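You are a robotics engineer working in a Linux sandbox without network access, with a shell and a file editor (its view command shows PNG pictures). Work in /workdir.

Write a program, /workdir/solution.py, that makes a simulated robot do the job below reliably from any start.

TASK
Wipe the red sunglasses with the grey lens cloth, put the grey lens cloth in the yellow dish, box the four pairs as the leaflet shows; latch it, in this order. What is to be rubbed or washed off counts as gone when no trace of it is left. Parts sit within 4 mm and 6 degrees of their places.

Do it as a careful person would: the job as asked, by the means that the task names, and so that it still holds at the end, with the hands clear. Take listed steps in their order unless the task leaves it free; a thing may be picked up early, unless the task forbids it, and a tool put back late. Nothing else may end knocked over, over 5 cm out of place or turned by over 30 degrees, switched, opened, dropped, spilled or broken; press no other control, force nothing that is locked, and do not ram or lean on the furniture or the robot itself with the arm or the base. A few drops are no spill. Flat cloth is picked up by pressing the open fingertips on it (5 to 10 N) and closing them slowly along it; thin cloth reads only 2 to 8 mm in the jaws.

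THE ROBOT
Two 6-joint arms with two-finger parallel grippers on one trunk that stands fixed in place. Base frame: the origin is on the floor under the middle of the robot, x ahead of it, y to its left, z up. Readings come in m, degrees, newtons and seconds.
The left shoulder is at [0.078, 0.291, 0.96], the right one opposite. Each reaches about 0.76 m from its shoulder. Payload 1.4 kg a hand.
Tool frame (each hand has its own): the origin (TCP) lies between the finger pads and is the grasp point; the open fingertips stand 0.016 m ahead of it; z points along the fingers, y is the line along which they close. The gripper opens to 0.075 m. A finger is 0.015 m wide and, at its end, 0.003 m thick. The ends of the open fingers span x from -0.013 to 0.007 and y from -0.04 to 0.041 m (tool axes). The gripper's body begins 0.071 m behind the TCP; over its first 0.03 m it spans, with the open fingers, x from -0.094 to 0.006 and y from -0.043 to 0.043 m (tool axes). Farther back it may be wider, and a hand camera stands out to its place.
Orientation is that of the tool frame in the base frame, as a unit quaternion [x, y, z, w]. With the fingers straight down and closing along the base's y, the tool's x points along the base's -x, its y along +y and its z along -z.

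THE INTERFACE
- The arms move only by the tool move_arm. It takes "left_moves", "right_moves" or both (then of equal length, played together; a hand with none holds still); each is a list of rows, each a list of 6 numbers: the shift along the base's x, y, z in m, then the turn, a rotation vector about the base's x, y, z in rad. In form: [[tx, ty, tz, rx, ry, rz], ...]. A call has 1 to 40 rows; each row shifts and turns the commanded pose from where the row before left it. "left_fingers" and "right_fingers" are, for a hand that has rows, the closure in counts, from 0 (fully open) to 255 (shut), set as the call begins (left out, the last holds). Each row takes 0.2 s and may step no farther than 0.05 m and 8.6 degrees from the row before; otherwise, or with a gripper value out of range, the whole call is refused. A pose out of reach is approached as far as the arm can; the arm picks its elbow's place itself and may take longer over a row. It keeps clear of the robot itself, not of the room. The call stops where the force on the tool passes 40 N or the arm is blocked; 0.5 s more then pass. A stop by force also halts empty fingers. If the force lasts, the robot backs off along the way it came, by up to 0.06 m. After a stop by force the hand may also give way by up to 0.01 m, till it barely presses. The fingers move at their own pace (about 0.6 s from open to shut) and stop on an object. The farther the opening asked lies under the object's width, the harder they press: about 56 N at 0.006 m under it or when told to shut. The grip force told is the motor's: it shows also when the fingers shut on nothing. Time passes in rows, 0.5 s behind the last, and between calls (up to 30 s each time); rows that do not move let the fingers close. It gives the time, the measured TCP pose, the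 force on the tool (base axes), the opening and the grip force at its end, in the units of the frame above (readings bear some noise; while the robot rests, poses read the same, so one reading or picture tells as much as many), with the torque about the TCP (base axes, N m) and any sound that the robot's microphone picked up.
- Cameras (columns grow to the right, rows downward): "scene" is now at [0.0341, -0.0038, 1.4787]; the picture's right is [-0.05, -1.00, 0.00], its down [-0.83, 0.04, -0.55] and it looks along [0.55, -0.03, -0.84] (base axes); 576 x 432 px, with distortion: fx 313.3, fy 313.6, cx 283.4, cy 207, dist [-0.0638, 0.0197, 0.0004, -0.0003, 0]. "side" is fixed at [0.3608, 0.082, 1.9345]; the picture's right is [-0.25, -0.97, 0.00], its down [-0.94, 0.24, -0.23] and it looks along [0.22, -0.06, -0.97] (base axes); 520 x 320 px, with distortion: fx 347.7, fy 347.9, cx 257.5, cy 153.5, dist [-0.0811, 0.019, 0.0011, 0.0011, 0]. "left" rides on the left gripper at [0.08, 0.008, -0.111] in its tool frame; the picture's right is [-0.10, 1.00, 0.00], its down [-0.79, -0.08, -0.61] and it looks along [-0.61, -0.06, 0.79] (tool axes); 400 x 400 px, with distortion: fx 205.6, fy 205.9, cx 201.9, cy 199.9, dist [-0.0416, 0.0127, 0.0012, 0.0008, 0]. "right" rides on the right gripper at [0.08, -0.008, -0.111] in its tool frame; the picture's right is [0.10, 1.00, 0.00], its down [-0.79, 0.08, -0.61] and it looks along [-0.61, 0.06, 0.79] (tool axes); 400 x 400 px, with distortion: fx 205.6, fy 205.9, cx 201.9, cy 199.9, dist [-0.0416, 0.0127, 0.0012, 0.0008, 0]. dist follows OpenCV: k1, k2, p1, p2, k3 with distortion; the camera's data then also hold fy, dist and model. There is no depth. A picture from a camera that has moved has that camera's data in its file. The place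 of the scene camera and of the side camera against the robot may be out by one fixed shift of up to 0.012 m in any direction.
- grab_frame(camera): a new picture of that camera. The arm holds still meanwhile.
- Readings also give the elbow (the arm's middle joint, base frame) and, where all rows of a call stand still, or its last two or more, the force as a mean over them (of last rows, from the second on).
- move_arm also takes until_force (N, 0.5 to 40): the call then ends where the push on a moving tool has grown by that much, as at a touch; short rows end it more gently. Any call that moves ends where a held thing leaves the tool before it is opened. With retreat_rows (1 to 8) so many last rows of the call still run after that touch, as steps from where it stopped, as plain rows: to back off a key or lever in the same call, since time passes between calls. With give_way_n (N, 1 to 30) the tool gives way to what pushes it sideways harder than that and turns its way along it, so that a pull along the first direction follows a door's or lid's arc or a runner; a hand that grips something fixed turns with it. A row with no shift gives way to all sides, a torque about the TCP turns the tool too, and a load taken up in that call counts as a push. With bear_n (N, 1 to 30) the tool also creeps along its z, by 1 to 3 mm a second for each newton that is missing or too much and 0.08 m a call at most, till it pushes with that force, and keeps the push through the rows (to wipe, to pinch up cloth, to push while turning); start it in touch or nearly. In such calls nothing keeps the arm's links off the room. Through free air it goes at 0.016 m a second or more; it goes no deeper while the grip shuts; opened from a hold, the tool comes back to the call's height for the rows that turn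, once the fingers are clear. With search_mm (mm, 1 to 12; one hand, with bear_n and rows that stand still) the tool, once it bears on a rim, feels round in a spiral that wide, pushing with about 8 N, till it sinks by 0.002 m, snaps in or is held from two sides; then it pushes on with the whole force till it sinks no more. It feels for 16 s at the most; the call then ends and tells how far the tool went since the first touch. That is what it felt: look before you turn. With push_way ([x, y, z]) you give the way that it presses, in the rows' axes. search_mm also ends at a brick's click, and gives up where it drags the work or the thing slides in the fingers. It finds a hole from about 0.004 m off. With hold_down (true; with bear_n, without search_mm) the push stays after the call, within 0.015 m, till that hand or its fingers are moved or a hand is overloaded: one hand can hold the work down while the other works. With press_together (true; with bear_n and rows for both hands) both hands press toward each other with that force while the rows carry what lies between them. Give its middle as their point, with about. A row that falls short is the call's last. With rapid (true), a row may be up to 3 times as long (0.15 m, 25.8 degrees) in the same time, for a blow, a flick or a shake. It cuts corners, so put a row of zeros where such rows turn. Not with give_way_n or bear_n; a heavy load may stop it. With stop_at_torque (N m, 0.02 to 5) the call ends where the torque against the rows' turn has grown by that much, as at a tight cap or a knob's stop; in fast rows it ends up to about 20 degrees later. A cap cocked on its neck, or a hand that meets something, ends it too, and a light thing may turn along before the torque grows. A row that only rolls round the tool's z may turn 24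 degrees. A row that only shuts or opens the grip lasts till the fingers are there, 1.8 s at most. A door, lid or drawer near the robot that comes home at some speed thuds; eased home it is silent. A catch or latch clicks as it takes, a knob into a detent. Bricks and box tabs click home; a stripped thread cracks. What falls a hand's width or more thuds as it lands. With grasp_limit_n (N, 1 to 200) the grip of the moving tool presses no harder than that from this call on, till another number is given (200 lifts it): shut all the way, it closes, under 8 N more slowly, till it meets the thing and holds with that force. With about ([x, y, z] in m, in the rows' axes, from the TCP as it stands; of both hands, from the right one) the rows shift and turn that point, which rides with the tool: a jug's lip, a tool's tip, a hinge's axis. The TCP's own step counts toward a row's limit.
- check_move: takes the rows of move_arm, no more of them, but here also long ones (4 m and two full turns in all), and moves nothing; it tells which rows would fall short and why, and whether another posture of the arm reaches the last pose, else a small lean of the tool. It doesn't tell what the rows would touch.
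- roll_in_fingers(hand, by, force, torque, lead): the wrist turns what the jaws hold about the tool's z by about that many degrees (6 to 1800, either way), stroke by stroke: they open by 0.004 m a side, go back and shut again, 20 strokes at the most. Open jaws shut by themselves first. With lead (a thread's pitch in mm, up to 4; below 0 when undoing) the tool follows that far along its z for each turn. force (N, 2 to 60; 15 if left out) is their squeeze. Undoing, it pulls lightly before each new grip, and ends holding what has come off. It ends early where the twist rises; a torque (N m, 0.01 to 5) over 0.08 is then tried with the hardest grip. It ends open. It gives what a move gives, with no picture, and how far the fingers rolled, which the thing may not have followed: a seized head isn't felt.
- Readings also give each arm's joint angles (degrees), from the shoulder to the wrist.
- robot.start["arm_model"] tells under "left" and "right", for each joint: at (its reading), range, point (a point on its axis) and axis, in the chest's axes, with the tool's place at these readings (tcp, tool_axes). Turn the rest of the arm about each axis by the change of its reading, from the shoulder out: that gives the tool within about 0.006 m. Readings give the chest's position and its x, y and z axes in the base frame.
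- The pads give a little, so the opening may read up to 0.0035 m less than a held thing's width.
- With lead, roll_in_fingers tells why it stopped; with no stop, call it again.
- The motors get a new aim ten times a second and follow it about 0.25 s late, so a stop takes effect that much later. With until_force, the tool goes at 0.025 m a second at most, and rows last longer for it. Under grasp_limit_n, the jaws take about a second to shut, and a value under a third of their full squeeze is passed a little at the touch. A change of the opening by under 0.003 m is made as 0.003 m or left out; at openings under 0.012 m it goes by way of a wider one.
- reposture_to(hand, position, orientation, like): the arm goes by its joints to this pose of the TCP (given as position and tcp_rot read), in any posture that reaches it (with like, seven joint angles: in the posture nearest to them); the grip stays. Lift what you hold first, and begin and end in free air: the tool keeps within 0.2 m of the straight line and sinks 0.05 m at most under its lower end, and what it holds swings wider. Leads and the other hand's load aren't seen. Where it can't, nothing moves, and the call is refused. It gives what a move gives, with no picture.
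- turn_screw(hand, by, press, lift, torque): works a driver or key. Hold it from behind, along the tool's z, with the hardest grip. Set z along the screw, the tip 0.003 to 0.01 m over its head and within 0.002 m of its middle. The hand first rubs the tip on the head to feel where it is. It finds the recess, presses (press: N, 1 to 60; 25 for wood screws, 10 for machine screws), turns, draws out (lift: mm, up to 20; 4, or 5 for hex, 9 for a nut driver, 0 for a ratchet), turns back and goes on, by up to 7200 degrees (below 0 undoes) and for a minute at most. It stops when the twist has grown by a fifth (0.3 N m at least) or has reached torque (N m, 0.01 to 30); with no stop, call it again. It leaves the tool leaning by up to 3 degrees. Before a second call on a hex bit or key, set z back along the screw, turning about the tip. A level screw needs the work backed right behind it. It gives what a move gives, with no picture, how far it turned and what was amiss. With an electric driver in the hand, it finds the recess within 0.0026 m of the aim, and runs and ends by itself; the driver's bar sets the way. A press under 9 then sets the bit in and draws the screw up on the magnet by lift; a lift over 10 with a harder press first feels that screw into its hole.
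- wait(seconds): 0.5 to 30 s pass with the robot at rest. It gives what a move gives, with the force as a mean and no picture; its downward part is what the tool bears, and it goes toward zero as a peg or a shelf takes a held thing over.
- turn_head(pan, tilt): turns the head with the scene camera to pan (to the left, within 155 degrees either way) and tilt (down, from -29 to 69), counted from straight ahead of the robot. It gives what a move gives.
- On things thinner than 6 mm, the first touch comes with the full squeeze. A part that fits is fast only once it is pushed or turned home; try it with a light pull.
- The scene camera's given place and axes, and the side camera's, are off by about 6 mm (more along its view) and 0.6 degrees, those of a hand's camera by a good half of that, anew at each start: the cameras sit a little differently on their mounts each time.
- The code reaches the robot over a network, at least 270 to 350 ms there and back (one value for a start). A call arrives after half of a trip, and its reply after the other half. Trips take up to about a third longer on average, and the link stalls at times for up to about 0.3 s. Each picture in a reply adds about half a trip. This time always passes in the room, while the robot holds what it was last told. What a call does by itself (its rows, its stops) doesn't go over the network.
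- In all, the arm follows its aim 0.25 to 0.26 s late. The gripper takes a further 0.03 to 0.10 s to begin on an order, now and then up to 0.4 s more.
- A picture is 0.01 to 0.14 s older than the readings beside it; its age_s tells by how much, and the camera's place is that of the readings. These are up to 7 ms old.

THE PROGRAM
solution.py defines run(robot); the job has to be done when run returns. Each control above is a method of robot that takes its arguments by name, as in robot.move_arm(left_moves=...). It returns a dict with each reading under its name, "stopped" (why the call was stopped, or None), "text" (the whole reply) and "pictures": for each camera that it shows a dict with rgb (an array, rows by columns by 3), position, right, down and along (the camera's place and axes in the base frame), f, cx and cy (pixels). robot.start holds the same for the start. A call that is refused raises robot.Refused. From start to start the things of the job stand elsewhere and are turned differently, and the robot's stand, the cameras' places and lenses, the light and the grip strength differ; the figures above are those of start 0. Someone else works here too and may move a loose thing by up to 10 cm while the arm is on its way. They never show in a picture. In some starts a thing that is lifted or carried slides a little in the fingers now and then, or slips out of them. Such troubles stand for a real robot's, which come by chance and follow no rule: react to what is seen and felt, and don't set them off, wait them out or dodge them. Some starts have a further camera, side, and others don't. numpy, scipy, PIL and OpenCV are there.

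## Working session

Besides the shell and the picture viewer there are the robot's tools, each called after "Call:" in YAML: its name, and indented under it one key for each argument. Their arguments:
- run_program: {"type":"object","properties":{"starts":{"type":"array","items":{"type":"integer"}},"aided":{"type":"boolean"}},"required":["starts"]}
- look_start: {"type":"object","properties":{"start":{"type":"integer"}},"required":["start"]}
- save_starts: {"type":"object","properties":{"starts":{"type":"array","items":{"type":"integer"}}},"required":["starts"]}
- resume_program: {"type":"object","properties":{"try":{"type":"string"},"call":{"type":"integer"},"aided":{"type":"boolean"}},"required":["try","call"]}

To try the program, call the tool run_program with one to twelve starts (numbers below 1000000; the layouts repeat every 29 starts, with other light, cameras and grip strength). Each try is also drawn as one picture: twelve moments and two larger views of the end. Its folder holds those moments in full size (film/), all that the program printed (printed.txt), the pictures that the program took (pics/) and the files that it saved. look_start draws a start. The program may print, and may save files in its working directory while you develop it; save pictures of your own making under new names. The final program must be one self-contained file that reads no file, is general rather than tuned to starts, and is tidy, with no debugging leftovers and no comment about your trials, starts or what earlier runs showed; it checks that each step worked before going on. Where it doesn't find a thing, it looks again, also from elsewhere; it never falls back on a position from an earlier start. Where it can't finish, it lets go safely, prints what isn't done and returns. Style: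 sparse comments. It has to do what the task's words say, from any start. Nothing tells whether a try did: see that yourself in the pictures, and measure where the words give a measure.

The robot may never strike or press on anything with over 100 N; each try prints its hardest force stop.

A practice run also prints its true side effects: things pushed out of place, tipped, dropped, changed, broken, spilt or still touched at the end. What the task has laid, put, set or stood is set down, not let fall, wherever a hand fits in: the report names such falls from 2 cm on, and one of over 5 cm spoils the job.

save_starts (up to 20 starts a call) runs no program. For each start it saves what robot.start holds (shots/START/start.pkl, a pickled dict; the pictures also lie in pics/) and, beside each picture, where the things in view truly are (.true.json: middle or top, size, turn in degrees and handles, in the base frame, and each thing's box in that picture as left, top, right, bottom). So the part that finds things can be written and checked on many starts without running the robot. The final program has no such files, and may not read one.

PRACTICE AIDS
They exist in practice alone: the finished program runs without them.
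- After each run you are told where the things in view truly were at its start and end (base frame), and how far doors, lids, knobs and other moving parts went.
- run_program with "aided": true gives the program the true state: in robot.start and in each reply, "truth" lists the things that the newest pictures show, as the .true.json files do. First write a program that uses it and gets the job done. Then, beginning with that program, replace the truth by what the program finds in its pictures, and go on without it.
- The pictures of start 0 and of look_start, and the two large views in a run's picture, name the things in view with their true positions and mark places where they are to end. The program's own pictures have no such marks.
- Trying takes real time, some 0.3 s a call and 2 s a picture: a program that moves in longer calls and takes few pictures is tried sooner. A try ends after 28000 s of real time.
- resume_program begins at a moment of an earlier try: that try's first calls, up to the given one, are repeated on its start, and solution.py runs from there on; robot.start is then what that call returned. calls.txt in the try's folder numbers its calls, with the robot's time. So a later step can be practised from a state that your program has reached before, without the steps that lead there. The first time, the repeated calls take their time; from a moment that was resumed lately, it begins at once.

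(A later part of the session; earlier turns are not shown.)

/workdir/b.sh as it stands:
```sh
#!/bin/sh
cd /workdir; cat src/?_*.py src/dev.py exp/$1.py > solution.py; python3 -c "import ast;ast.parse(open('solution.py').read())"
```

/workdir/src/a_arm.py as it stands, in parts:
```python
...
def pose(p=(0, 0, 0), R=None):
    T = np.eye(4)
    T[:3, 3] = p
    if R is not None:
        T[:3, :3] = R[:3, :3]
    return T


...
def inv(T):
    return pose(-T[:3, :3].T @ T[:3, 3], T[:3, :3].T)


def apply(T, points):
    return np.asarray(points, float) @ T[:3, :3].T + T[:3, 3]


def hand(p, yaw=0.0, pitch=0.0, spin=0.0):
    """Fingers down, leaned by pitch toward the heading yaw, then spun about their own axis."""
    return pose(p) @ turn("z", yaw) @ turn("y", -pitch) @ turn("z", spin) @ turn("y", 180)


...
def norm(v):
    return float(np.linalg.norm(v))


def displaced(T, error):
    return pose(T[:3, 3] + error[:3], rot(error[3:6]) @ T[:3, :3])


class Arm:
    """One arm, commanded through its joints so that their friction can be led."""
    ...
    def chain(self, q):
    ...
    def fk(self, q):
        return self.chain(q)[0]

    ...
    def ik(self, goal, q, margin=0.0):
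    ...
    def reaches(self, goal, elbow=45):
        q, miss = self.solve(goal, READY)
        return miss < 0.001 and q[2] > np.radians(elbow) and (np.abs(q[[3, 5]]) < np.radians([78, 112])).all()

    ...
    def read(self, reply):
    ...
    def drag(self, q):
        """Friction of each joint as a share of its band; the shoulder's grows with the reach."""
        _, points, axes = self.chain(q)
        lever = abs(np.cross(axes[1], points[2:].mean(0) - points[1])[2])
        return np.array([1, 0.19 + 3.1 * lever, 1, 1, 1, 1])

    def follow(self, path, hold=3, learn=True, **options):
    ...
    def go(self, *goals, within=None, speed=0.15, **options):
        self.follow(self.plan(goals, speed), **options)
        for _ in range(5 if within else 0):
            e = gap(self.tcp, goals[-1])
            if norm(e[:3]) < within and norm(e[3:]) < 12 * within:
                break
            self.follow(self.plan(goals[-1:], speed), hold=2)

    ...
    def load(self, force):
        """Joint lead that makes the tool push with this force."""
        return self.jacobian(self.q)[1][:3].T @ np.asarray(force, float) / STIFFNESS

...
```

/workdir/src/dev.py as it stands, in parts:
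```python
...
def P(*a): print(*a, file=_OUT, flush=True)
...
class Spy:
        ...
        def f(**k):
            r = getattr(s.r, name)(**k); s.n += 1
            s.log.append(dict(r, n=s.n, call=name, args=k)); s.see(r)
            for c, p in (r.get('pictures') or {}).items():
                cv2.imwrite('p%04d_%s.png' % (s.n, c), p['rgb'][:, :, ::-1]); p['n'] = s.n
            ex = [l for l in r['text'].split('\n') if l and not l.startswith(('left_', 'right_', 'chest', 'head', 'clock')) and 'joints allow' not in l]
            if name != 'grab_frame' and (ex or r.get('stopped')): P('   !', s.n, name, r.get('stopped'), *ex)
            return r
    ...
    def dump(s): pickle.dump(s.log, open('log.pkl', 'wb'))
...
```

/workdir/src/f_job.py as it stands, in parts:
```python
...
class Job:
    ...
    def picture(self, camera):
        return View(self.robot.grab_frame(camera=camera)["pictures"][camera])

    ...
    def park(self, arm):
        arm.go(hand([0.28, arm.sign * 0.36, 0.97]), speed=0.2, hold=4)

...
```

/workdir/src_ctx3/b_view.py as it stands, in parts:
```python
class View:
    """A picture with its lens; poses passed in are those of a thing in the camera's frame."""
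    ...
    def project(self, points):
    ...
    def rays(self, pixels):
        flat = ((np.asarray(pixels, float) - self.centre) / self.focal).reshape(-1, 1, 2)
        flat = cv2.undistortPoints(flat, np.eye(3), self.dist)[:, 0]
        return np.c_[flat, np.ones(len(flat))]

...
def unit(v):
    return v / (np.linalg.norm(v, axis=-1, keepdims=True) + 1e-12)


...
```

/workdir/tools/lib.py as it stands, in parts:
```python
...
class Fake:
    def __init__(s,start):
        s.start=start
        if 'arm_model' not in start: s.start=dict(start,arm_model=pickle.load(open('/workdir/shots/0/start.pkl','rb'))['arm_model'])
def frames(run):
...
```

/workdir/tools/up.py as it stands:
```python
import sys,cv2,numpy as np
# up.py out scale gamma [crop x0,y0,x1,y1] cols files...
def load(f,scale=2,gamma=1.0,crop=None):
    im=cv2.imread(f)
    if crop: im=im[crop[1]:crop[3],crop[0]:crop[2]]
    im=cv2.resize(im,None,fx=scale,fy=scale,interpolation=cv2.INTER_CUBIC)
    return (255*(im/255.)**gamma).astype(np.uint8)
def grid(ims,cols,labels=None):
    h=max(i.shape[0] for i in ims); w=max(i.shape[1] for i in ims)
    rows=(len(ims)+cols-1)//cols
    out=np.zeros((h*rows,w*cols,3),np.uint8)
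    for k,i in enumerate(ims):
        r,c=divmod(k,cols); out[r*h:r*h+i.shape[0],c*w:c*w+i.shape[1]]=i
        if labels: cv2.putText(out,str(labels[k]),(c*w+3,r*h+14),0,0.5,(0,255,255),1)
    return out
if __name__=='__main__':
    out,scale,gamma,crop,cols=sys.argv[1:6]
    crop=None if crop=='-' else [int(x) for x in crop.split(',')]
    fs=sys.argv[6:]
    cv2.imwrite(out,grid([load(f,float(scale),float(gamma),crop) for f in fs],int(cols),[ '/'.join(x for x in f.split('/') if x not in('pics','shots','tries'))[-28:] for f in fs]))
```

View /tmp/a.png

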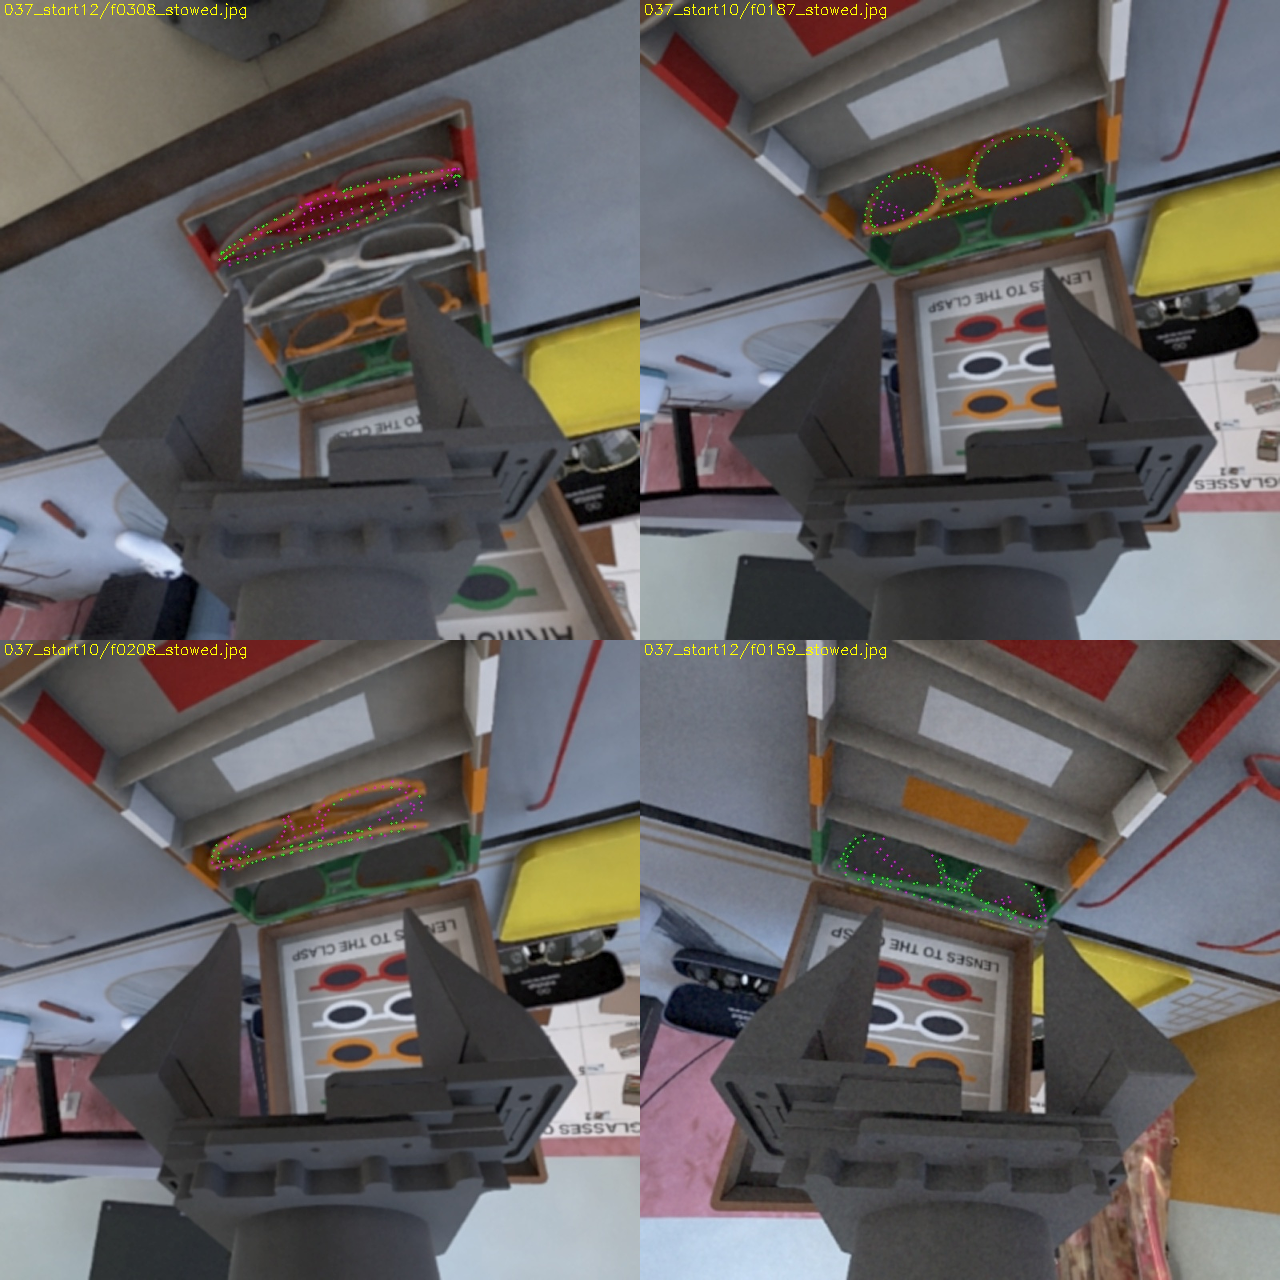

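```bash
cd /workdir && cat > tools/fine.py <<'E'
from lib import *
def calls(run):
    log=pickle.load(open(f'/workdir/runs/{run}/log.pkl','rb')); r=Fake(log[0]); arms={s:Arm(r,s) for s in('left','right')}
    for e in log[1:]:
        if e['call']!='move_arm': continue
        k=e['args']; s='left' if 'left_moves' in k else 'right'; A=arms[s]; q0=A.q; cs=[A.q_command]
        for row in k[s+'_moves']:
            if any(row): A.command=displaced(A.command,np.array(row)); A.q_command=A.ik(A.command,A.q_command)[0]
            cs.append(A.q_command)
        for B in arms.values(): B.read(e)
        yield dict(n=e['n'],side=s,q0=q0,q=A.q,cs=np.array(cs),drag=A.drag(A.q),F=A.force,t=e['clock'],run=run)
if __name__=='__main__':
    a,b=int(sys.argv[2]),int(sys.argv[3])
    for c in calls(sys.argv[1]):
        if a<=c['n']<=b: print(c['n'],c['side'][0],len(c['cs'])-1,' | '.join('%6.2f %6.2f %5.2f'%(np.degrees(c['cs'][-1][j]-c['cs'][0][j]),np.degrees(c['q'][j]-c['q0'][j]),np.degrees(c['cs'][-1][j]-c['q'][j])) for j in range(5)))
E
echo "cmd-change moved lag"; python3 tools/fine.py 037_start10 172 193; echo; python3 tools/fine.py 037_start12 128 157
```

```text
cmd-change moved lag
172 l 12   2.91   2.01  0.18 |  40.25  40.82  0.53 | -25.66 -26.58 -1.05 |   5.20   7.42  1.12 |  19.56  19.42  1.11
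174 l 13  14.88  15.66 -0.60 |  31.25  30.41  1.37 | -40.90 -41.15 -0.79 |  -0.65   1.64 -1.16 |   3.94   6.18 -1.13
176 l 6  -0.80  -0.85 -0.55 |   3.24   2.62  2.00 |  -3.23  -1.54 -2.48 |  -0.93  -1.54 -0.56 |  -1.32  -1.17 -1.28
178 l 5   0.00  -0.14 -0.40 |   0.86   0.98  1.88 |   3.16   0.43  0.25 |  -1.19  -1.07 -0.68 |  -0.14  -0.53 -0.88
179 l 4   0.73   0.27  0.06 |  -3.91  -0.20 -1.83 |  -2.09  -0.35 -1.49 |  -0.13  -0.34 -0.46 |   2.19   0.33  0.98
180 l 4  -0.78  -0.46 -0.25 |   3.54   0.19  1.53 |   2.09   0.28  0.32 |   2.42   0.47  1.49 |  -0.00   0.15  0.83
181 l 3   0.78   0.28  0.24 |  -3.54  -0.15 -1.86 |   0.01  -0.08  0.41 |  -2.57   0.01 -1.09 |  -2.10  -0.28 -0.99
182 l 5  -0.00   0.04  0.20 |   3.78   0.17  1.74 |   0.48   1.00 -0.11 |  -0.95  -1.79 -0.25 |   2.10   0.13  0.98
183 l 4   0.00  -0.08  0.28 |   0.00  -0.10  1.84 |   0.00  -0.03 -0.08 |   0.00  -0.03 -0.22 |   0.00  -0.04  1.02
184 l 6   0.49   0.57  0.21 |  -9.06  -5.12 -2.11 |  -2.57  -2.10 -0.55 |   6.18   4.51  1.45 |   1.88   1.71  1.18
185 l 1   0.93   1.11  0.04 |  -3.82  -3.70 -2.22 |   3.99   2.33  1.11 |   0.65   0.73  1.37 |   0.37   0.70  0.86
186 l 16   6.21   5.99  0.25 |  -0.21  -3.95  1.53 |   5.06   7.38 -1.21 |  -5.72  -5.75  1.40 |  37.82  37.70  0.98
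188 l 13  -8.48  -7.78 -0.44 |   8.92   8.92  1.53 | -11.62 -11.39 -1.44 |   5.71   6.07  1.04 | -41.07 -38.81 -1.28
189 l 6  -0.00  -0.00 -0.44 |   1.83   1.54  1.82 |   2.74   0.59  0.71 |  -0.08  -0.03  0.98 |  -0.87  -1.09 -1.07
190 l 3  -0.00  -0.07 -0.37 |   0.28   0.38  1.72 |   0.12   0.50  0.33 |  -0.00   0.00  0.98 |   2.25   0.09  1.10
191 l 4   0.00  -0.02 -0.35 |  -3.85  -0.17 -1.96 |  -2.00  -0.40 -1.27 |  -0.01   0.07  0.90 |   0.13   0.22  1.01
192 l 7  -0.27  -0.22 -0.40 |   7.07   1.68  3.44 |   0.10   1.26 -2.43 |  -4.16  -2.44 -0.83 |  -3.45  -1.59 -0.85
193 l 3  -0.00  -0.00 -0.40 |   1.81   1.38  3.87 |  -1.12  -2.35 -1.21 |   0.00   0.19 -1.02 |   2.17   0.10  1.21

128 r 11  -2.69  -2.66 -0.40 |  34.77  34.76  1.08 | -20.49 -21.21 -1.29 |   9.59  10.61  0.93 |  19.67  19.89  0.82
130 r 14  16.92  16.83 -0.30 |  23.70  23.18  1.60 | -20.96 -21.94 -0.31 | -23.92 -22.64 -0.36 |   7.22   8.63 -0.59
132 r 6  -0.54  -0.37 -0.47 |   3.15   3.28  1.47 |  -2.99  -1.67 -1.64 |   1.72   0.32  1.04 |  -1.15  -0.91 -0.83
133 r 3  -0.17  -0.04 -0.59 |  -3.90  -0.17 -2.26 |  -0.19  -0.61 -1.22 |  -2.15  -0.01 -1.11 |  -0.24   0.10 -1.18
135 r 6  -0.22  -0.28 -0.54 |   4.57   0.34  1.96 |   2.75   1.13  0.40 |  -1.48  -1.46 -1.13 |  -0.38  -0.70 -0.85
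136 r 3   0.00  -0.05 -0.49 |   0.39   0.01  2.34 |  -2.11  -0.00 -1.70 |  -0.00  -0.00 -1.12 |   2.04   0.19  0.99
137 r 3   0.91   0.36  0.07 |   0.37   0.07  2.64 |  -0.22  -0.10 -1.82 |   0.00  -0.03 -1.09 |   0.14   0.01  1.12
138 r 3  -0.67  -0.30 -0.30 |   0.30   0.62  2.31 |  -0.12  -0.94 -1.00 |   0.00   0.25 -1.34 |   0.12   0.08  1.16
139 r 3   0.00  -0.01 -0.29 |  -4.87  -0.27 -2.29 |   2.46  -0.04  1.49 |  -0.25   0.10 -1.68 |   0.00   0.01  1.14
140 r 3  -0.00  -0.01 -0.28 |   0.00  -0.87 -1.42 |   0.85   1.98  0.37 |  -0.33  -1.94 -0.08 |  -0.00   0.02  1.12
141 r 6   0.68   0.31  0.09 |   4.15   0.46  2.28 |  -2.68  -0.53 -1.78 |   2.22   0.49  1.65 |   0.00   0.09  1.03
142 r 4  -0.68  -0.29 -0.30 |   0.36   0.67  1.97 |  -0.59  -1.49 -0.88 |   1.11   1.53  1.24 |  -1.83  -0.23 -0.56
143 r 3   0.00  -0.04 -0.25 |  -4.51  -0.34 -2.20 |   2.41   0.23  1.30 |  -2.68  -0.21 -1.23 |   1.57   0.23  0.78
144 r 3   0.67   0.29  0.13 |   0.00  -0.44 -1.76 |   0.66   0.98  0.98 |  -0.20  -1.00 -0.43 |  -0.00   0.00  0.78
145 r 3  -0.67  -0.23 -0.31 |   4.01   0.43  1.83 |  -2.77  -0.48 -1.31 |   2.41   0.61  1.37 |  -1.57  -0.21 -0.58
146 r 3  -0.00   0.02 -0.33 |   0.00   0.04  1.79 |   2.11  -0.02  0.81 |   0.18   0.09  1.46 |   1.57   0.07  0.92
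147 r 3  -0.00   0.02 -0.35 |  -0.00   0.03  1.76 |   0.19  -0.05  1.05 |   0.09   0.05  1.51 |  -0.00   0.05  0.87
148 r 5  -0.00  -0.05 -0.30 |   0.33   0.04  2.05 |   0.53   0.02  1.57 |  -3.14  -0.19 -1.45 |  -0.00  -0.02  0.88
149 r 4   0.00   0.04 -0.34 |   0.00   0.00  2.05 |   0.22   0.04  1.75 |   2.87   0.04  1.39 |   0.00   0.02  0.87
150 r 3  -0.00   0.01 -0.35 |  -0.00   0.00  2.04 |   0.18   0.18  1.75 |   0.20  -0.21  1.80 |  -0.00  -0.08  0.95
151 r 3   0.00   0.01 -0.36 |   0.00  -0.01  2.05 |  -0.00   0.30  1.44 |   0.41  -0.50  2.70 |   0.09  -0.11  1.15
152 r 3   0.00  -0.04 -0.32 |  -0.00   0.06  1.99 |  -3.23  -0.68 -1.10 |   0.91   1.42  2.19 |   0.20   0.06  1.29
153 r 5  -0.00  -0.01 -0.31 |   0.23   0.05  2.17 |   2.40   0.07  1.23 |  -4.38  -0.33 -1.86 |   0.08   0.13  1.25
154 r 4   0.00   0.07 -0.38 |   0.00  -0.11  2.28 |   0.00  -0.06  1.29 |   0.00   0.05 -1.91 |   0.00  -0.21  1.46
155 r 7   0.00  -0.15 -0.24 |  -5.08  -0.35 -2.46 |   1.27   1.66  0.89 |  -2.25  -2.66 -1.49 |   1.79   2.40  0.85
156 r 6   0.97   0.24  0.49 |  -5.36  -5.39 -2.43 |  -3.12  -1.04 -1.18 |   7.08   4.35  1.23 |   1.69   1.19  1.35
157 r 3   4.38   4.61  0.26 | -11.32 -11.88 -1.86 |  17.28  15.21  0.89 |  -7.36  -4.55 -1.59 |   1.87   2.31  0.91
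```

```bash
cd /workdir && cat shots/*/pics/*.true.json start0/pics/*.json 2>/dev/null | tr -d '\n ' | grep -oE '"name":"[^"]*"' | sort | uniq -c; python3 - <<'E'
import pickle
log=pickle.load(open('/workdir/runs/037_start12/log.pkl','rb'))
T={}
for e in log:
    for t in e.get('truth') or []: T[t['name']]=t
for k in T:
    if 'goal' in k or 'red' in k or 'orange' in k or 'box' in k: print(T[k])
E
ls /workdir; ls /tmp/*.png | head -50
```

```text
    156 "name":"brassclasp"
    160 "name":"dish"
    160 "name":"greensunglasses"
    160 "name":"greensunglasseslefttemple"
    132 "name":"greensunglassesrighttemple"
    160 "name":"orangesunglasses"
    148 "name":"orangesunglasseslefttemple"
    160 "name":"orangesunglassesrighttemple"
    160 "name":"paddeddisplayboard"
    160 "name":"redsunglasses"
    160 "name":"redsunglasseslefttemple"
    140 "name":"redsunglassesrighttemple"
    160 "name":"sunglassesbox"
    160 "name":"sunglassesboxlid"
    160 "name":"whitesunglasses"
     52 "name":"whitesunglasseslefttemple"
    152 "name":"whitesunglassesrighttemple"
     12 "name":"yellowdish"
{'name': 'red sunglasses', 'centre': [0.369, 0.048, 0.782], 'size': [0.159, 0.019, 0.046], 'yaw': -88.0, 'tilt': 0, 'foot_top_z': [0.759, 0.805]}
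{'name': 'orange sunglasses', 'centre': [0.46, 0.049, 0.781], 'size': [0.137, 0.014, 0.044], 'yaw': -89.0, 'tilt': 0, 'foot_top_z': [0.759, 0.803]}
{'name': 'sunglasses box', 'centre': [0.438, 0.05, 0.769], 'size': [0.176, 0.193, 0.031], 'yaw': -90.0, 'tilt': 0, 'foot_top_z': [0.753, 0.784]}
{'name': 'red sunglasses left temple', 'centre': [0.384, 0.053, 0.781], 'handles': [[0.385, 0.059, 0.787]], 'moves': 'turns', 'axis': [0.0, 0.0, 1.0], 'pivot': [0.379, -0.028, 0.79], 'now': 83.5, 'shut_open': [84.0, 0.0]}
{'name': 'red sunglasses right temple', 'centre': [0.377, 0.043, 0.781], 'handles': [[0.378, 0.037, 0.787]], 'moves': 'turns', 'axis': [0.0, 0.0, -1.0], 'pivot': [0.374, 0.125, 0.79], 'now': 88.5, 'shut_open': [88.0, 0.0]}
{'name': 'orange sunglasses left temple', 'centre': [0.473, 0.065, 0.782], 'handles': [[0.474, 0.071, 0.788]], 'moves': 'turns', 'axis': [0.0, 0.0, 1.0], 'pivot': [0.466, -0.016, 0.79], 'now': 83.3, 'shut_open': [84.0, 0.0]}
{'name': 'sunglasses box lid', 'centre': [0.574, 0.05, 0.877], 'handles': [[0.583, 0.01, 0.973]], 'moves': 'turns', 'axis': [0.0, 1.0, 0.0], 'pivot': [0.536, 0.05, 0.785], 'now': 100.0, 'shut_open': [0.0, 100.0]}
{'name': 'orange sunglasses right temple', 'centre': [0.466, 0.033, 0.782], 'handles': [[0.467, 0.027, 0.788]], 'moves': 'turns', 'axis': [0.0, 0.0, -1.0], 'pivot': [0.464, 0.114, 0.79], 'now': 88.5, 'shut_open': [88.0, 0.0]}
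b.sh
base.py
exp
pics
runs
shots
solution.py
src
src_ctx2
src_ctx3
start0
tools
v
/tmp/a.png
/tmp/b.png
```

```bash
cd /workdir && ls -t v pics | head -80 | tr '\n' ' '; ls runs/003_start1 runs/004_start16 | head -70 | tr '\n' ' '
```

```text
runs/003_start1: calls.txt film film.png pics printed.txt solution.py  runs/004_start16: pics 
```

```bash
cd /workdir && ls runs/003_start1/pics | tr '\n' ' '; cat runs/003_start1/solution.py | tail -40; python3 tools/up.py /tmp/a.png 1 0.8 - 4 runs/003_start1/pics/*left.png
```

```text
000_left.json 000_left.png 000_right.json 000_right.png 000_scene.json 000_scene.png 000_side.json 000_side.png 002_scene.json 002_scene.png 004_scene.json 004_scene.png 006_scene.json 006_scene.png 008_scene.json 008_scene.png 010_scene.json 010_scene.png def run(robot):
    print([t['name'] for t in robot.start.get('truth',{}).get('things',[])] if isinstance(robot.start.get('truth'),dict) else robot.start.get('truth'))
    print([m for m in dir(robot) if not m.startswith('_')])
    for pan,tilt in [(0,45),(-45,45),(-90,55),(45,50),(0,69)]:
        r=robot.turn_head(pan=pan,tilt=tilt)
        print(r['text'][:200], list(r.keys()), list(r['pictures'].keys()))
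        if not r['pictures']: r=robot.grab_frame(camera='scene')
        t=r.get('truth')
        if isinstance(t,dict): t=t['things']
        print([x for x in t if 'sungl' not in x['name']])
```

View /tmp/a.png

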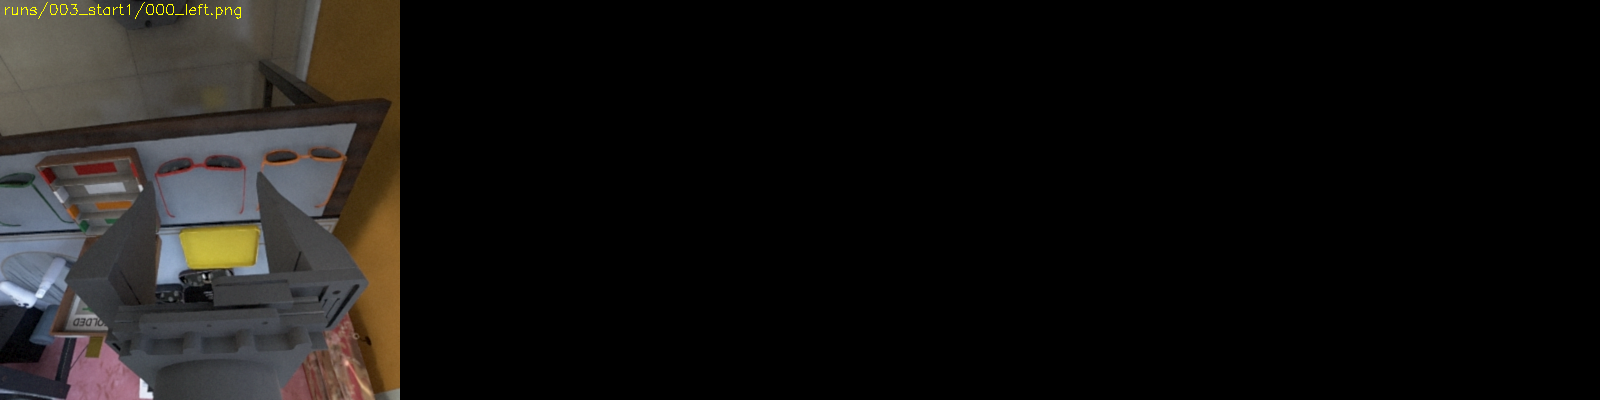

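```bash
cd /workdir && grep -B1 -E "^dish" runs/037_start10/out.txt | cut -c1-60; for r in 005 006 007; do ls runs/${r}_start13/pics/*.png | sed 's/.*pics.//' | tr '\n' ' '; echo; done; python3 tools/up.py /tmp/a.png 0.6 0.8 - 6 runs/005_start13/pics/*left.png runs/006_start13/pics/*left.png
```

```text
96 register 362/0.90
dish [0.6374 0.1238 0.7583]
98 scene 24/1.00 box 19/19 surprise [ 0.3  0.5 -0.3] [-0.   
dish [0.6399 0.1243 0.7583]
000_left.png 000_right.png 000_scene.png 000_side.png 002_left.png 
000_left.png 000_right.png 000_scene.png 000_side.png 003_left.png 006_left.png 008_left.png 010_left.png 013_left.png 017_left.png 019_left.png 023_left.png 026_left.png 029_right.png 031_right.png 034_right.png 036_right.png 039_right.png 040_scene.png 041_side.png 
000_left.png 000_right.png 000_scene.png 000_side.png 005_left.png 007_left.png 009_left.png 012_left.png 017_left.png 019_left.png 022_left.png 024_right.png 026_right.png 029_right.png 030_scene.png 031_side.png 
```

View /tmp/a.png

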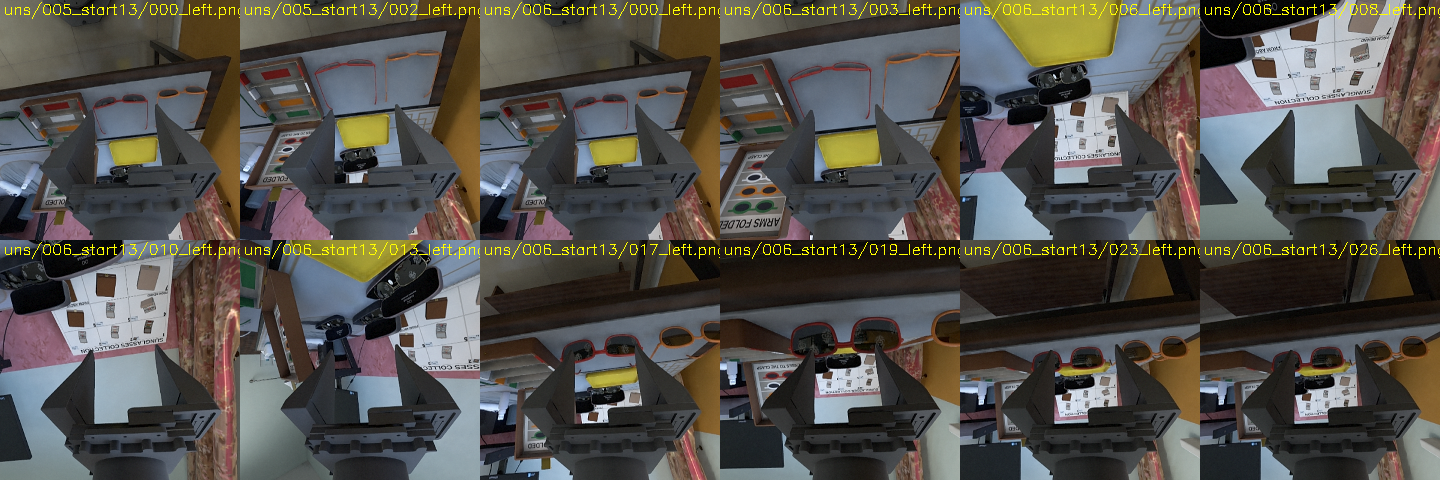

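```bash
cd /workdir && python3 - <<'E'
import cv2,json
im=cv2.imread('runs/006_start13/pics/010_left.png')[0:200,80:320][::-1,::-1]
cv2.imwrite('/tmp/a.png',cv2.resize(im,None,fx=5,fy=5,interpolation=cv2.INTER_CUBIC))
for n in('006','008','010','013'): d=json.load(open(f'runs/006_start13/pics/{n}_left.json')); print(d['position'],d['along'])
E
```

```text
[0.5228, 0.2577, 0.9675] [0.9725, -0.0733, -0.2212]
[0.6853, 0.2352, 0.8707] [0.8812, -0.0567, 0.4692]
[0.594, 0.2463, 0.972] [0.9806, -0.0616, 0.1856]
[0.5575, 0.3201, 0.9532] [0.6819, -0.7315, 0.0003]
```

View /tmp/a.png

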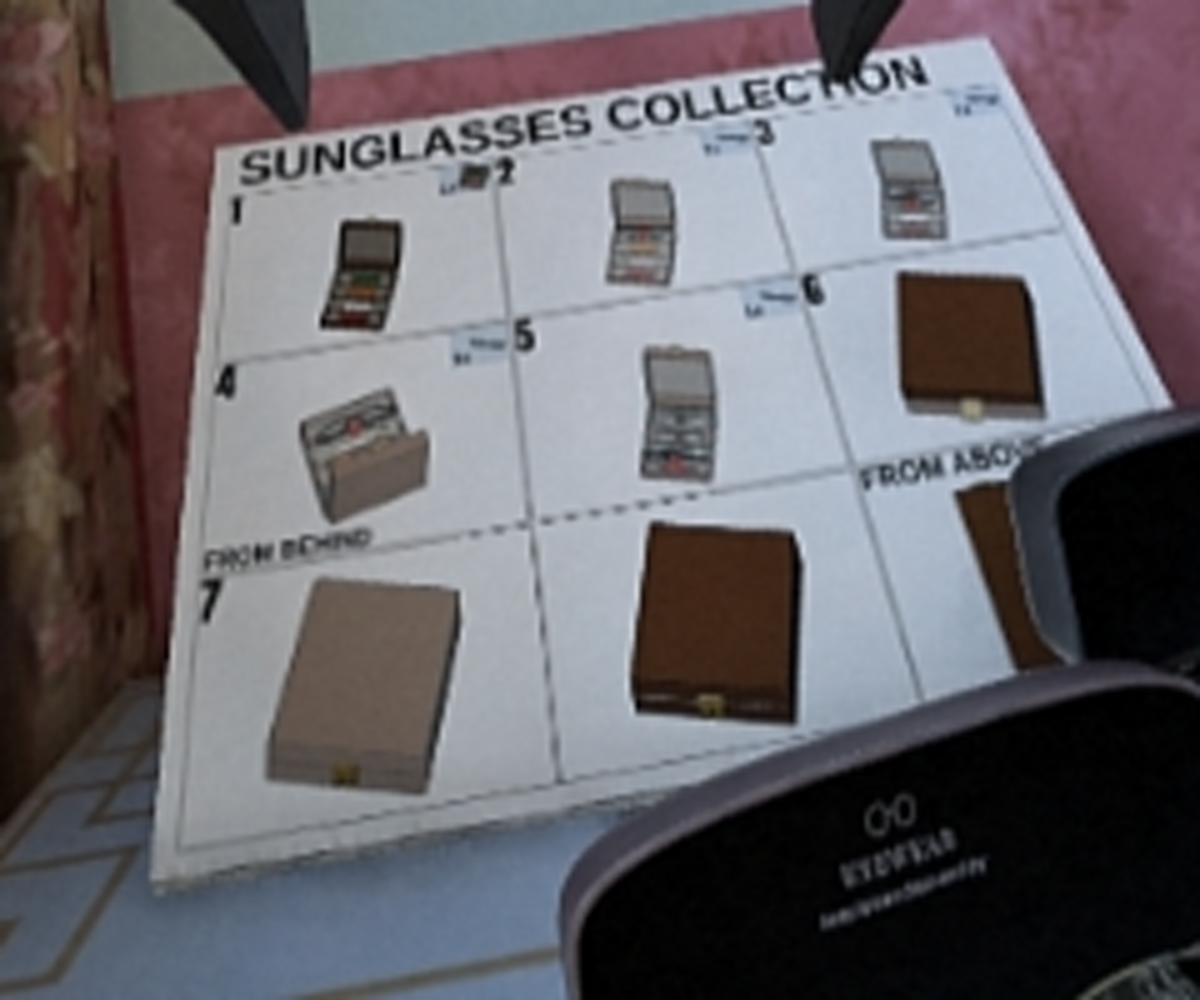

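```bash
cd /workdir && cat > tools/leaf0.py <<'E'
from lib import *
def V(f):
    d=json.load(open(f.replace('.png','.json'))); d['rgb']=cv2.imread(f)[:,:,::-1]; return View(d)
a=V('start0/pics/000_scene.png'); b=V('runs/006_start13/pics/010_left.png')
pa=np.array([(144,14),(268,9),(152,107)]); pb=np.array([(217,147),(988,38),(150,890)]); pb=np.c_[319-((pb[:,0]+.5)/5-.5),199-((pb[:,1]+.5)/5-.5)]
for u,v in zip(a.rays(pa)@a.pose[:3,:3].T,b.rays(pb)@b.pose[:3,:3].T):
    t=np.linalg.lstsq(np.c_[u,-v],b.pose[:3,3]-a.pose[:3,3],rcond=None)[0]; print(a.pose[:3,3]+t[0]*u,b.pose[:3,3]+t[1]*v)
A=Arm(Fake(pickle.load(open('shots/0/start.pkl','rb'))),'left')
for pitch in(70,80,90,100):
    for x in np.arange(.85,.6,-.01):
        g=hand([x,.3,1.08],0,pitch)
        if A.reaches(g,24): print(pitch,x,apply(g,[.08,0,-.111])); break
E
python3 tools/leaf0.py
```

```text
[1.0955 0.3886 1.0114] [1.0923 0.3988 1.0126]
[ 1.0981 -0.0056  1.0116] [1.1044 0.0115 1.026 ]
[0.8759 0.3837 0.821 ] [0.8817 0.3606 0.8148]
70 0.7399999999999999 [0.6083 0.3    1.0428]
80 0.7799999999999999 [0.6568 0.3    1.0205]
90 0.7999999999999999 [0.689 0.3   1.   ]
100 0.82 [0.7246 0.3    0.9819]
```

```bash
cd /workdir && cat > tools/leaf1.py <<'E'
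from lib import *
st=pickle.load(open('shots/0/start.pkl','rb')); A=Arm(Fake(st),'left'); v=View(st['pictures']['left']); M=inv(A.reading)@v.pose
pan={2:(1.005,.245,.95),3:(1.005,.12,.95),4:(.95,.37,.87),5:(.95,.245,.87)}; up=unit(np.array([.175,0,.26]))
rng=np.random.default_rng(0)
for k,p in pan.items():
    p=np.array(p); best=[]
    def score(q):
        T,pts,_=A.chain(q); C=inv(T@M); c=apply(C,[p,p+.01*up,p+[0,.01,0]]); uv=v.project(c)
        if c[0,2]<.05 or not(35<uv[0,0]<365 and 35<uv[0,1]<165) or min(T[2,3],(T@M)[2,3],pts[3:,2].min()-.03)<.95 or norm(T[:3,3]-p)<.1: return 0
        return norm(uv[1]-uv[0])**.75*norm(uv[2]-uv[0])**.25
    lo,hi=np.radians([-15,40,24,-80,15,-112]),np.radians([12,90,50,80,165,112])
    Q=rng.uniform(lo,hi,(3000,6)); s=np.array([score(q) for q in Q]); q=Q[s.argmax()]; b=s.max()
    for i in range(1500):
        n=np.clip(q+rng.normal(size=6)*.05,lo,hi); sn=score(n)
        if sn>b: q,b=n,sn
    print(k,round(b,1),np.degrees(q).round().tolist(),A.fk(q)[:3,3],(A.fk(q)@M)[:3,3])
E
python3 tools/leaf1.py
```

```text
2 11.5 [0.0, 74.0, 33.0, -25.0, 52.0, -99.0] [0.8142 0.2303 1.0511] [0.773  0.3613 1.0663]
3 10.8 [8.0, 69.0, 29.0, -16.0, 64.0, 27.0] [0.777  0.1086 1.0679] [0.6787 0.1449 0.9778]
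4 13.1 [-4.0, 72.0, 41.0, -27.0, 114.0, 89.0] [0.82   0.3816 1.0077] [0.759  0.2584 0.9943]
5 13.9 [-3.0, 79.0, 26.0, -17.0, 90.0, 86.0] [0.8321 0.3004 1.0158] [0.7252 0.2148 0.9977]
```

```bash
cd /workdir && cat > exp/leaf.py <<'E'
def run(robot):
    r=Spy(robot)
    try:
        J=Job(r); A=J.left; J.park(A); A.go(hand([.45,.35,1.1],0,60),hand([.65,.33,1.1],0,90),width=0); rng=np.random.default_rng(1)
        for q in ([8,67,29,-16,64,27],[0,72,33,-25,52,-99],[0,60,40,-20,80,0],[-3,77,26,-17,90,86],[-4,70,41,-27,114,89]):
            q=np.radians(q); A.follow(np.linspace(A.q,q,15))
            for i in range(9 if q[5] else 0):
                A.follow([q+np.radians([0,0,0,2,2,2.5])*rng.uniform(-1,1,6)],hold=4); J.picture('left')
    except Exception: P(traceback.format_exc())
    finally: r.dump()
E
./b.sh leaf
```

```text
(no output)
```

Call:
run_program:
  starts: [12,17,19]
  aided: true

```text
start 12: the program ran to its end; ended at 124 s after 79 calls; force stops 0; side effects: none; picture: runs/038_start12/film.png
truly, at the start (base frame, m): red sunglasses middle [0.376, 0.245, 0.776], turned -90.0 degrees; dish top [0.636, 0.269, 0.754], turned -90.0 degrees; green sunglasses middle [0.376, -0.145, 0.776], turned -90.0 degrees; orange sunglasses middle [0.373, 0.415, 0.775], turned -90.0 degrees; white sunglasses middle [0.376, -0.32, 0.776], turned -90.0 degrees; green sunglasses right temple middle [0.465, -0.07, 0.776], turned to 0.0 degrees (shut 88.0, open 0.0); sunglasses box middle [0.437, 0.05, 0.769], turned -90.0 degrees; padded display board middle [0.437, 0.05, 0.751], turned -90.0 degrees; red sunglasses left temple middle [0.465, 0.17, 0.775], turned to 0.0 degrees (shut 84.0, open 0.0); red sunglasses right temple middle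 [0.465, 0.32, 0.775], turned to 0.0 degrees (shut 88.0, open 0.0); orange sunglasses left temple middle [0.46, 0.351, 0.776], turned to 0.0 degrees (shut 84.0, open 0.0); brass clasp middle [0.58, 0.05, 0.991], turned to 90.0 degrees (shut 0.0, open 90.0); sunglasses box lid middle [0.573, 0.05, 0.877], turned to 100.0 degrees (shut 0.0, open 100.0); green sunglasses left temple middle [0.465, -0.22, 0.776], turned to 0.0 degrees (shut 84.0, open 0.0); white sunglasses right temple middle [0.465, -0.245, 0.775], turned to 0.0 degrees (shut 88.0, open 0.0); orange sunglasses right temple middle [0.46, 0.479, 0.776], turned to 0.0 degrees (shut 88.0, open 0.0)
truly, at the end (base frame, m): red sunglasses middle [0.376, 0.245, 0.776], turned -90.0 degrees; dish top [0.636, 0.269, 0.754], turned -90.0 degrees; green sunglasses middle [0.376, -0.145, 0.776], turned -90.0 degrees; orange sunglasses middle [0.373, 0.415, 0.775], turned -90.0 degrees; white sunglasses middle [0.376, -0.32, 0.776], turned -90.0 degrees; brown glasses case lid middle [0.809, 0.231, 0.8], turned to 94.0 degrees (shut 0.0, open 94.0); green sunglasses right temple middle [0.465, -0.07, 0.776], turned to 0.0 degrees (shut 88.0, open 0.0); sunglasses box middle [0.437, 0.05, 0.769], turned -90.0 degrees; padded display board middle [0.437, 0.05, 0.751], turned -90.0 degrees; silver sunglasses middle [0.769, 0.223, 0.767], turned -78.0 degrees; sunglasses box leaflet middle [1.039, 0.25, 0.883], turned -90.0 degrees; brown glasses case middle [0.761, 0.221, 0.76], turned -79.0 degrees; brass clasp middle [0.58, 0.05, 0.991], turned to 90.0 degrees (shut 0.0, open 90.0); sunglasses box lid middle [0.573, 0.05, 0.877], turned to 100.0 degrees (shut 0.0, open 100.0); green sunglasses left temple middle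 [0.465, -0.22, 0.776], turned to 0.0 degrees (shut 84.0, open 0.0); yellow dish middle [0.636, 0.269, 0.759], turned -90.0 degrees
truly, parts that move: green sunglasses right temple turns from 88 (shut) to 0 (open) degrees: 0 at the start, 0 to 0 on the way, 0 at the end; red sunglasses left temple turns from 84 (shut) to 0 (open) degrees: 0 at the start, 0 to 0 on the way, 0 at the end; red sunglasses right temple turns from 88 (shut) to 0 (open) degrees: 0 at the start, 0 to 0 on the way, 0 at the end; orange sunglasses left temple turns from 84 (shut) to 0 (open) degrees: 0 at the start, 0 to 0 on the way, 0 at the end; brass clasp turns from 0 (shut) to 90 (open) degrees: 90 at the start, 90 to 90 on the way, 90 at the end; sunglasses box lid turns from 0 (shut) to 100 (open) degrees: 100 at the start, 100 to 100 on the way, 100 at the end; green sunglasses left temple turns from 84 (shut) to 0 (open) degrees: 0 at the start, 0 to 0 on the way, 0 at the end; white sunglasses right temple turns from 88 (shut) to 0 (open) degrees: 0 at the start, 0 to 0 on the way, 0 at the end

start 17: the program ran to its end; ended at 120 s after 79 calls; force stops 0; side effects: none; picture: runs/038_start17/film.png
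truly, at the start (base frame, m): red sunglasses middle [0.376, 0.245, 0.776], turned -90.0 degrees; dish top [0.636, 0.269, 0.754], turned -90.0 degrees; green sunglasses middle [0.376, -0.145, 0.776], turned -90.0 degrees; orange sunglasses middle [0.373, 0.415, 0.775], turned -90.0 degrees; white sunglasses middle [0.376, -0.32, 0.776], turned -90.0 degrees; red sunglasses left temple middle [0.465, 0.17, 0.775], turned to 0.0 degrees (shut 84.0, open 0.0); red sunglasses right temple middle [0.465, 0.32, 0.775], turned to 0.0 degrees (shut 88.0, open 0.0); orange sunglasses left temple middle [0.46, 0.351, 0.776], turned to 0.0 degrees (shut 84.0, open 0.0); sunglasses box middle [0.437, 0.05, 0.769], turned -90.0 degrees; green sunglasses right temple middle [0.465, -0.07, 0.776], turned to 0.0 degrees (shut 88.0, open 0.0); padded display board middle [0.437, 0.05, 0.751], turned -90.0 degrees; brass clasp middle [0.58, 0.05, 0.991], turned to 90.0 degrees (shut 0.0, open 90.0); sunglasses box lid middle [0.573, 0.05, 0.877], turned to 100.0 degrees (shut 0.0, open 100.0); orange sunglasses right temple middle [0.46, 0.479, 0.776], turned to 0.0 degrees (shut 88.0, open 0.0); green sunglasses left temple middle [0.465, -0.22, 0.776], turned to 0.0 degrees (shut 84.0, open 0.0); white sunglasses right temple middle [0.465, -0.245, 0.775], turned to 0.0 degrees (shut 88.0, open 0.0)
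truly, at the end (base frame, m): red sunglasses middle [0.376, 0.245, 0.776], turned -90.0 degrees; dish top [0.636, 0.269, 0.754], turned -90.0 degrees; green sunglasses middle [0.376, -0.145, 0.776], turned -90.0 degrees; orange sunglasses middle [0.373, 0.415, 0.775], turned -90.0 degrees; white sunglasses middle [0.376, -0.32, 0.776], turned -90.0 degrees; brown glasses case lid middle [0.809, 0.231, 0.8], turned to 94.0 degrees (shut 0.0, open 94.0); sunglasses box middle [0.437, 0.05, 0.769], turned -90.0 degrees; green sunglasses right temple middle [0.465, -0.07, 0.776], turned to 0.0 degrees (shut 88.0, open 0.0); silver sunglasses middle [0.769, 0.223, 0.767], turned -78.0 degrees; padded display board middle [0.437, 0.05, 0.751], turned -90.0 degrees; sunglasses box leaflet middle [1.039, 0.25, 0.883], turned -90.0 degrees; brown glasses case middle [0.761, 0.221, 0.76], turned -79.0 degrees; brass clasp middle [0.58, 0.05, 0.991], turned to 90.0 degrees (shut 0.0, open 90.0); sunglasses box lid middle [0.573, 0.05, 0.877], turned to 100.0 degrees (shut 0.0, open 100.0); yellow dish middle [0.636, 0.269, 0.759], turned -90.0 degrees; green sunglasses left temple middle [0.465, -0.22, 0.776], turned to 0.0 degrees (shut 84.0, open 0.0)
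truly, parts that move: red sunglasses left temple turns from 84 (shut) to 0 (open) degrees: 0 at the start, 0 to 0 on the way, 0 at the end; red sunglasses right temple turns from 88 (shut) to 0 (open) degrees: 0 at the start, 0 to 0 on the way, 0 at the end; orange sunglasses left temple turns from 84 (shut) to 0 (open) degrees: 0 at the start, 0 to 0 on the way, 0 at the end; green sunglasses right temple turns from 88 (shut) to 0 (open) degrees: 0 at the start, 0 to 0 on the way, 0 at the end; brass clasp turns from 0 (shut) to 90 (open) degrees: 90 at the start, 90 to 90 on the way, 90 at the end; sunglasses box lid turns from 0 (shut) to 100 (open) degrees: 100 at the start, 100 to 100 on the way, 100 at the end; orange sunglasses right temple turns from 88 (shut) to 0 (open) degrees: 0 at the start, 0 to 0 on the way, 0 at the end; green sunglasses left temple turns from 84 (shut) to 0 (open) degrees: 0 at the start, 0 to 0 on the way, 0 at the end

start 19: the program ran to its end; ended at 118 s after 79 calls; force stops 0; side effects: none; picture: runs/038_start19/film.png
truly, at the start (base frame, m): red sunglasses middle [0.376, 0.245, 0.776], turned -90.0 degrees; dish top [0.636, 0.269, 0.754], turned -90.0 degrees; green sunglasses middle [0.376, -0.145, 0.776], turned -90.0 degrees; orange sunglasses middle [0.373, 0.415, 0.775], turned -90.0 degrees; white sunglasses middle [0.376, -0.32, 0.776], turned -90.0 degrees; sunglasses box middle [0.437, 0.05, 0.769], turned -90.0 degrees; green sunglasses right temple middle [0.465, -0.07, 0.776], turned to 0.0 degrees (shut 88.0, open 0.0); padded display board middle [0.437, 0.05, 0.751], turned -90.0 degrees; red sunglasses right temple middle [0.465, 0.32, 0.775], turned to 0.0 degrees (shut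 88.0, open 0.0); orange sunglasses left temple middle [0.46, 0.351, 0.776], turned to 0.0 degrees (shut 84.0, open 0.0); red sunglasses left temple middle [0.465, 0.17, 0.775], turned to 0.0 degrees (shut 84.0, open 0.0); brass clasp middle [0.58, 0.05, 0.991], turned to 90.0 degrees (shut 0.0, open 90.0); sunglasses box lid middle [0.573, 0.05, 0.877], turned to 100.0 degrees (shut 0.0, open 100.0); green sunglasses left temple middle [0.465, -0.22, 0.776], turned to 0.0 degrees (shut 84.0, open 0.0); white sunglasses right temple middle [0.465, -0.245, 0.775], turned to 0.0 degrees (shut 88.0, open 0.0); orange sunglasses right temple middle [0.46, 0.479, 0.776], turned to 0.0 degrees (shut 88.0, open 0.0)
truly, at the end (base frame, m): red sunglasses middle [0.376, 0.245, 0.776], turned -90.0 degrees; dish top [0.636, 0.269, 0.754], turned -90.0 degrees; green sunglasses middle [0.376, -0.145, 0.776], turned -90.0 degrees; orange sunglasses middle [0.373, 0.415, 0.775], turned -90.0 degrees; white sunglasses middle [0.376, -0.32, 0.776], turned -90.0 degrees; brown glasses case lid middle [0.809, 0.231, 0.8], turned to 94.0 degrees (shut 0.0, open 94.0); sunglasses box middle [0.437, 0.05, 0.769], turned -90.0 degrees; green sunglasses right temple middle [0.465, -0.07, 0.776], turned to 0.0 degrees (shut 88.0, open 0.0); padded display board middle [0.437, 0.05, 0.751], turned -90.0 degrees; silver sunglasses middle [0.769, 0.223, 0.767], turned -78.0 degrees; sunglasses box leaflet middle [1.039, 0.25, 0.883], turned -90.0 degrees; brown glasses case middle [0.761, 0.221, 0.76], turned -79.0 degrees; brass clasp middle [0.58, 0.05, 0.991], turned to 90.0 degrees (shut 0.0, open 90.0); sunglasses box lid middle [0.573, 0.05, 0.877], turned to 100.0 degrees (shut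 0.0, open 100.0); green sunglasses left temple middle [0.465, -0.22, 0.776], turned to 0.0 degrees (shut 84.0, open 0.0); yellow dish middle [0.636, 0.269, 0.759], turned -90.0 degrees
truly, parts that move: green sunglasses right temple turns from 88 (shut) to 0 (open) degrees: 0 at the start, 0 to 0 on the way, 0 at the end; red sunglasses right temple turns from 88 (shut) to 0 (open) degrees: 0 at the start, 0 to 0 on the way, 0 at the end; orange sunglasses left temple turns from 84 (shut) to 0 (open) degrees: 0 at the start, 0 to 0 on the way, 0 at the end; red sunglasses left temple turns from 84 (shut) to 0 (open) degrees: 0 at the start, 0 to 0 on the way, 0 at the end; brass clasp turns from 0 (shut) to 90 (open) degrees: 90 at the start, 90 to 90 on the way, 90 at the end; sunglasses box lid turns from 0 (shut) to 100 (open) degrees: 100 at the start, 100 to 100 on the way, 100 at the end; green sunglasses left temple turns from 84 (shut) to 0 (open) degrees: 0 at the start, 0 to 0 on the way, 0 at the end; white sunglasses right temple turns from 88 (shut) to 0 (open) degrees: 0 at the start, 0 to 0 on the way, 0 at the end
```

```bash
cd /workdir && ls runs/038_start12/p0*left.png | sed 's/.*p0//; s/_left.png//' | tr '\n' ' '; python3 tools/up.py /tmp/a.png 0.9 1 - 4 runs/038_start{12,17,19}/p00{06,25,45,64}_left.png
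```

```text
005 007 009 011 013 015 017 019 021 024 026 028 030 032 034 036 038 040 044 046 048 050 052 054 056 058 060 063 065 067 069 071 073 075 077 079 [ WARN:0@0.013] global loadsave.cpp:275 findDecoder imread_('runs/038_start12/p0006_left.png'): can't open/read file: check file path/integrity
Traceback (most recent call last):
  File "/workdir/tools/up.py", line 20, in <module>
    cv2.imwrite(out,grid([load(f,float(scale),float(gamma),crop) for f in fs],int(cols),[ '/'.join(x for x in f.split('/') if x not in('pics','shots','tries'))[-28:] for f in fs]))
                          ~~~~^^^^^^^^^^^^^^^^^^^^^^^^^^^^^^^^^^
  File "/workdir/tools/up.py", line 6, in load
    im=cv2.resize(im,None,fx=scale,fy=scale,interpolation=cv2.INTER_CUBIC)
cv2.error: OpenCV(4.12.0) /io/opencv/modules/imgproc/src/resize.cpp:4208: error: (-215:Assertion failed) !ssize.empty() in function 'resize'
```

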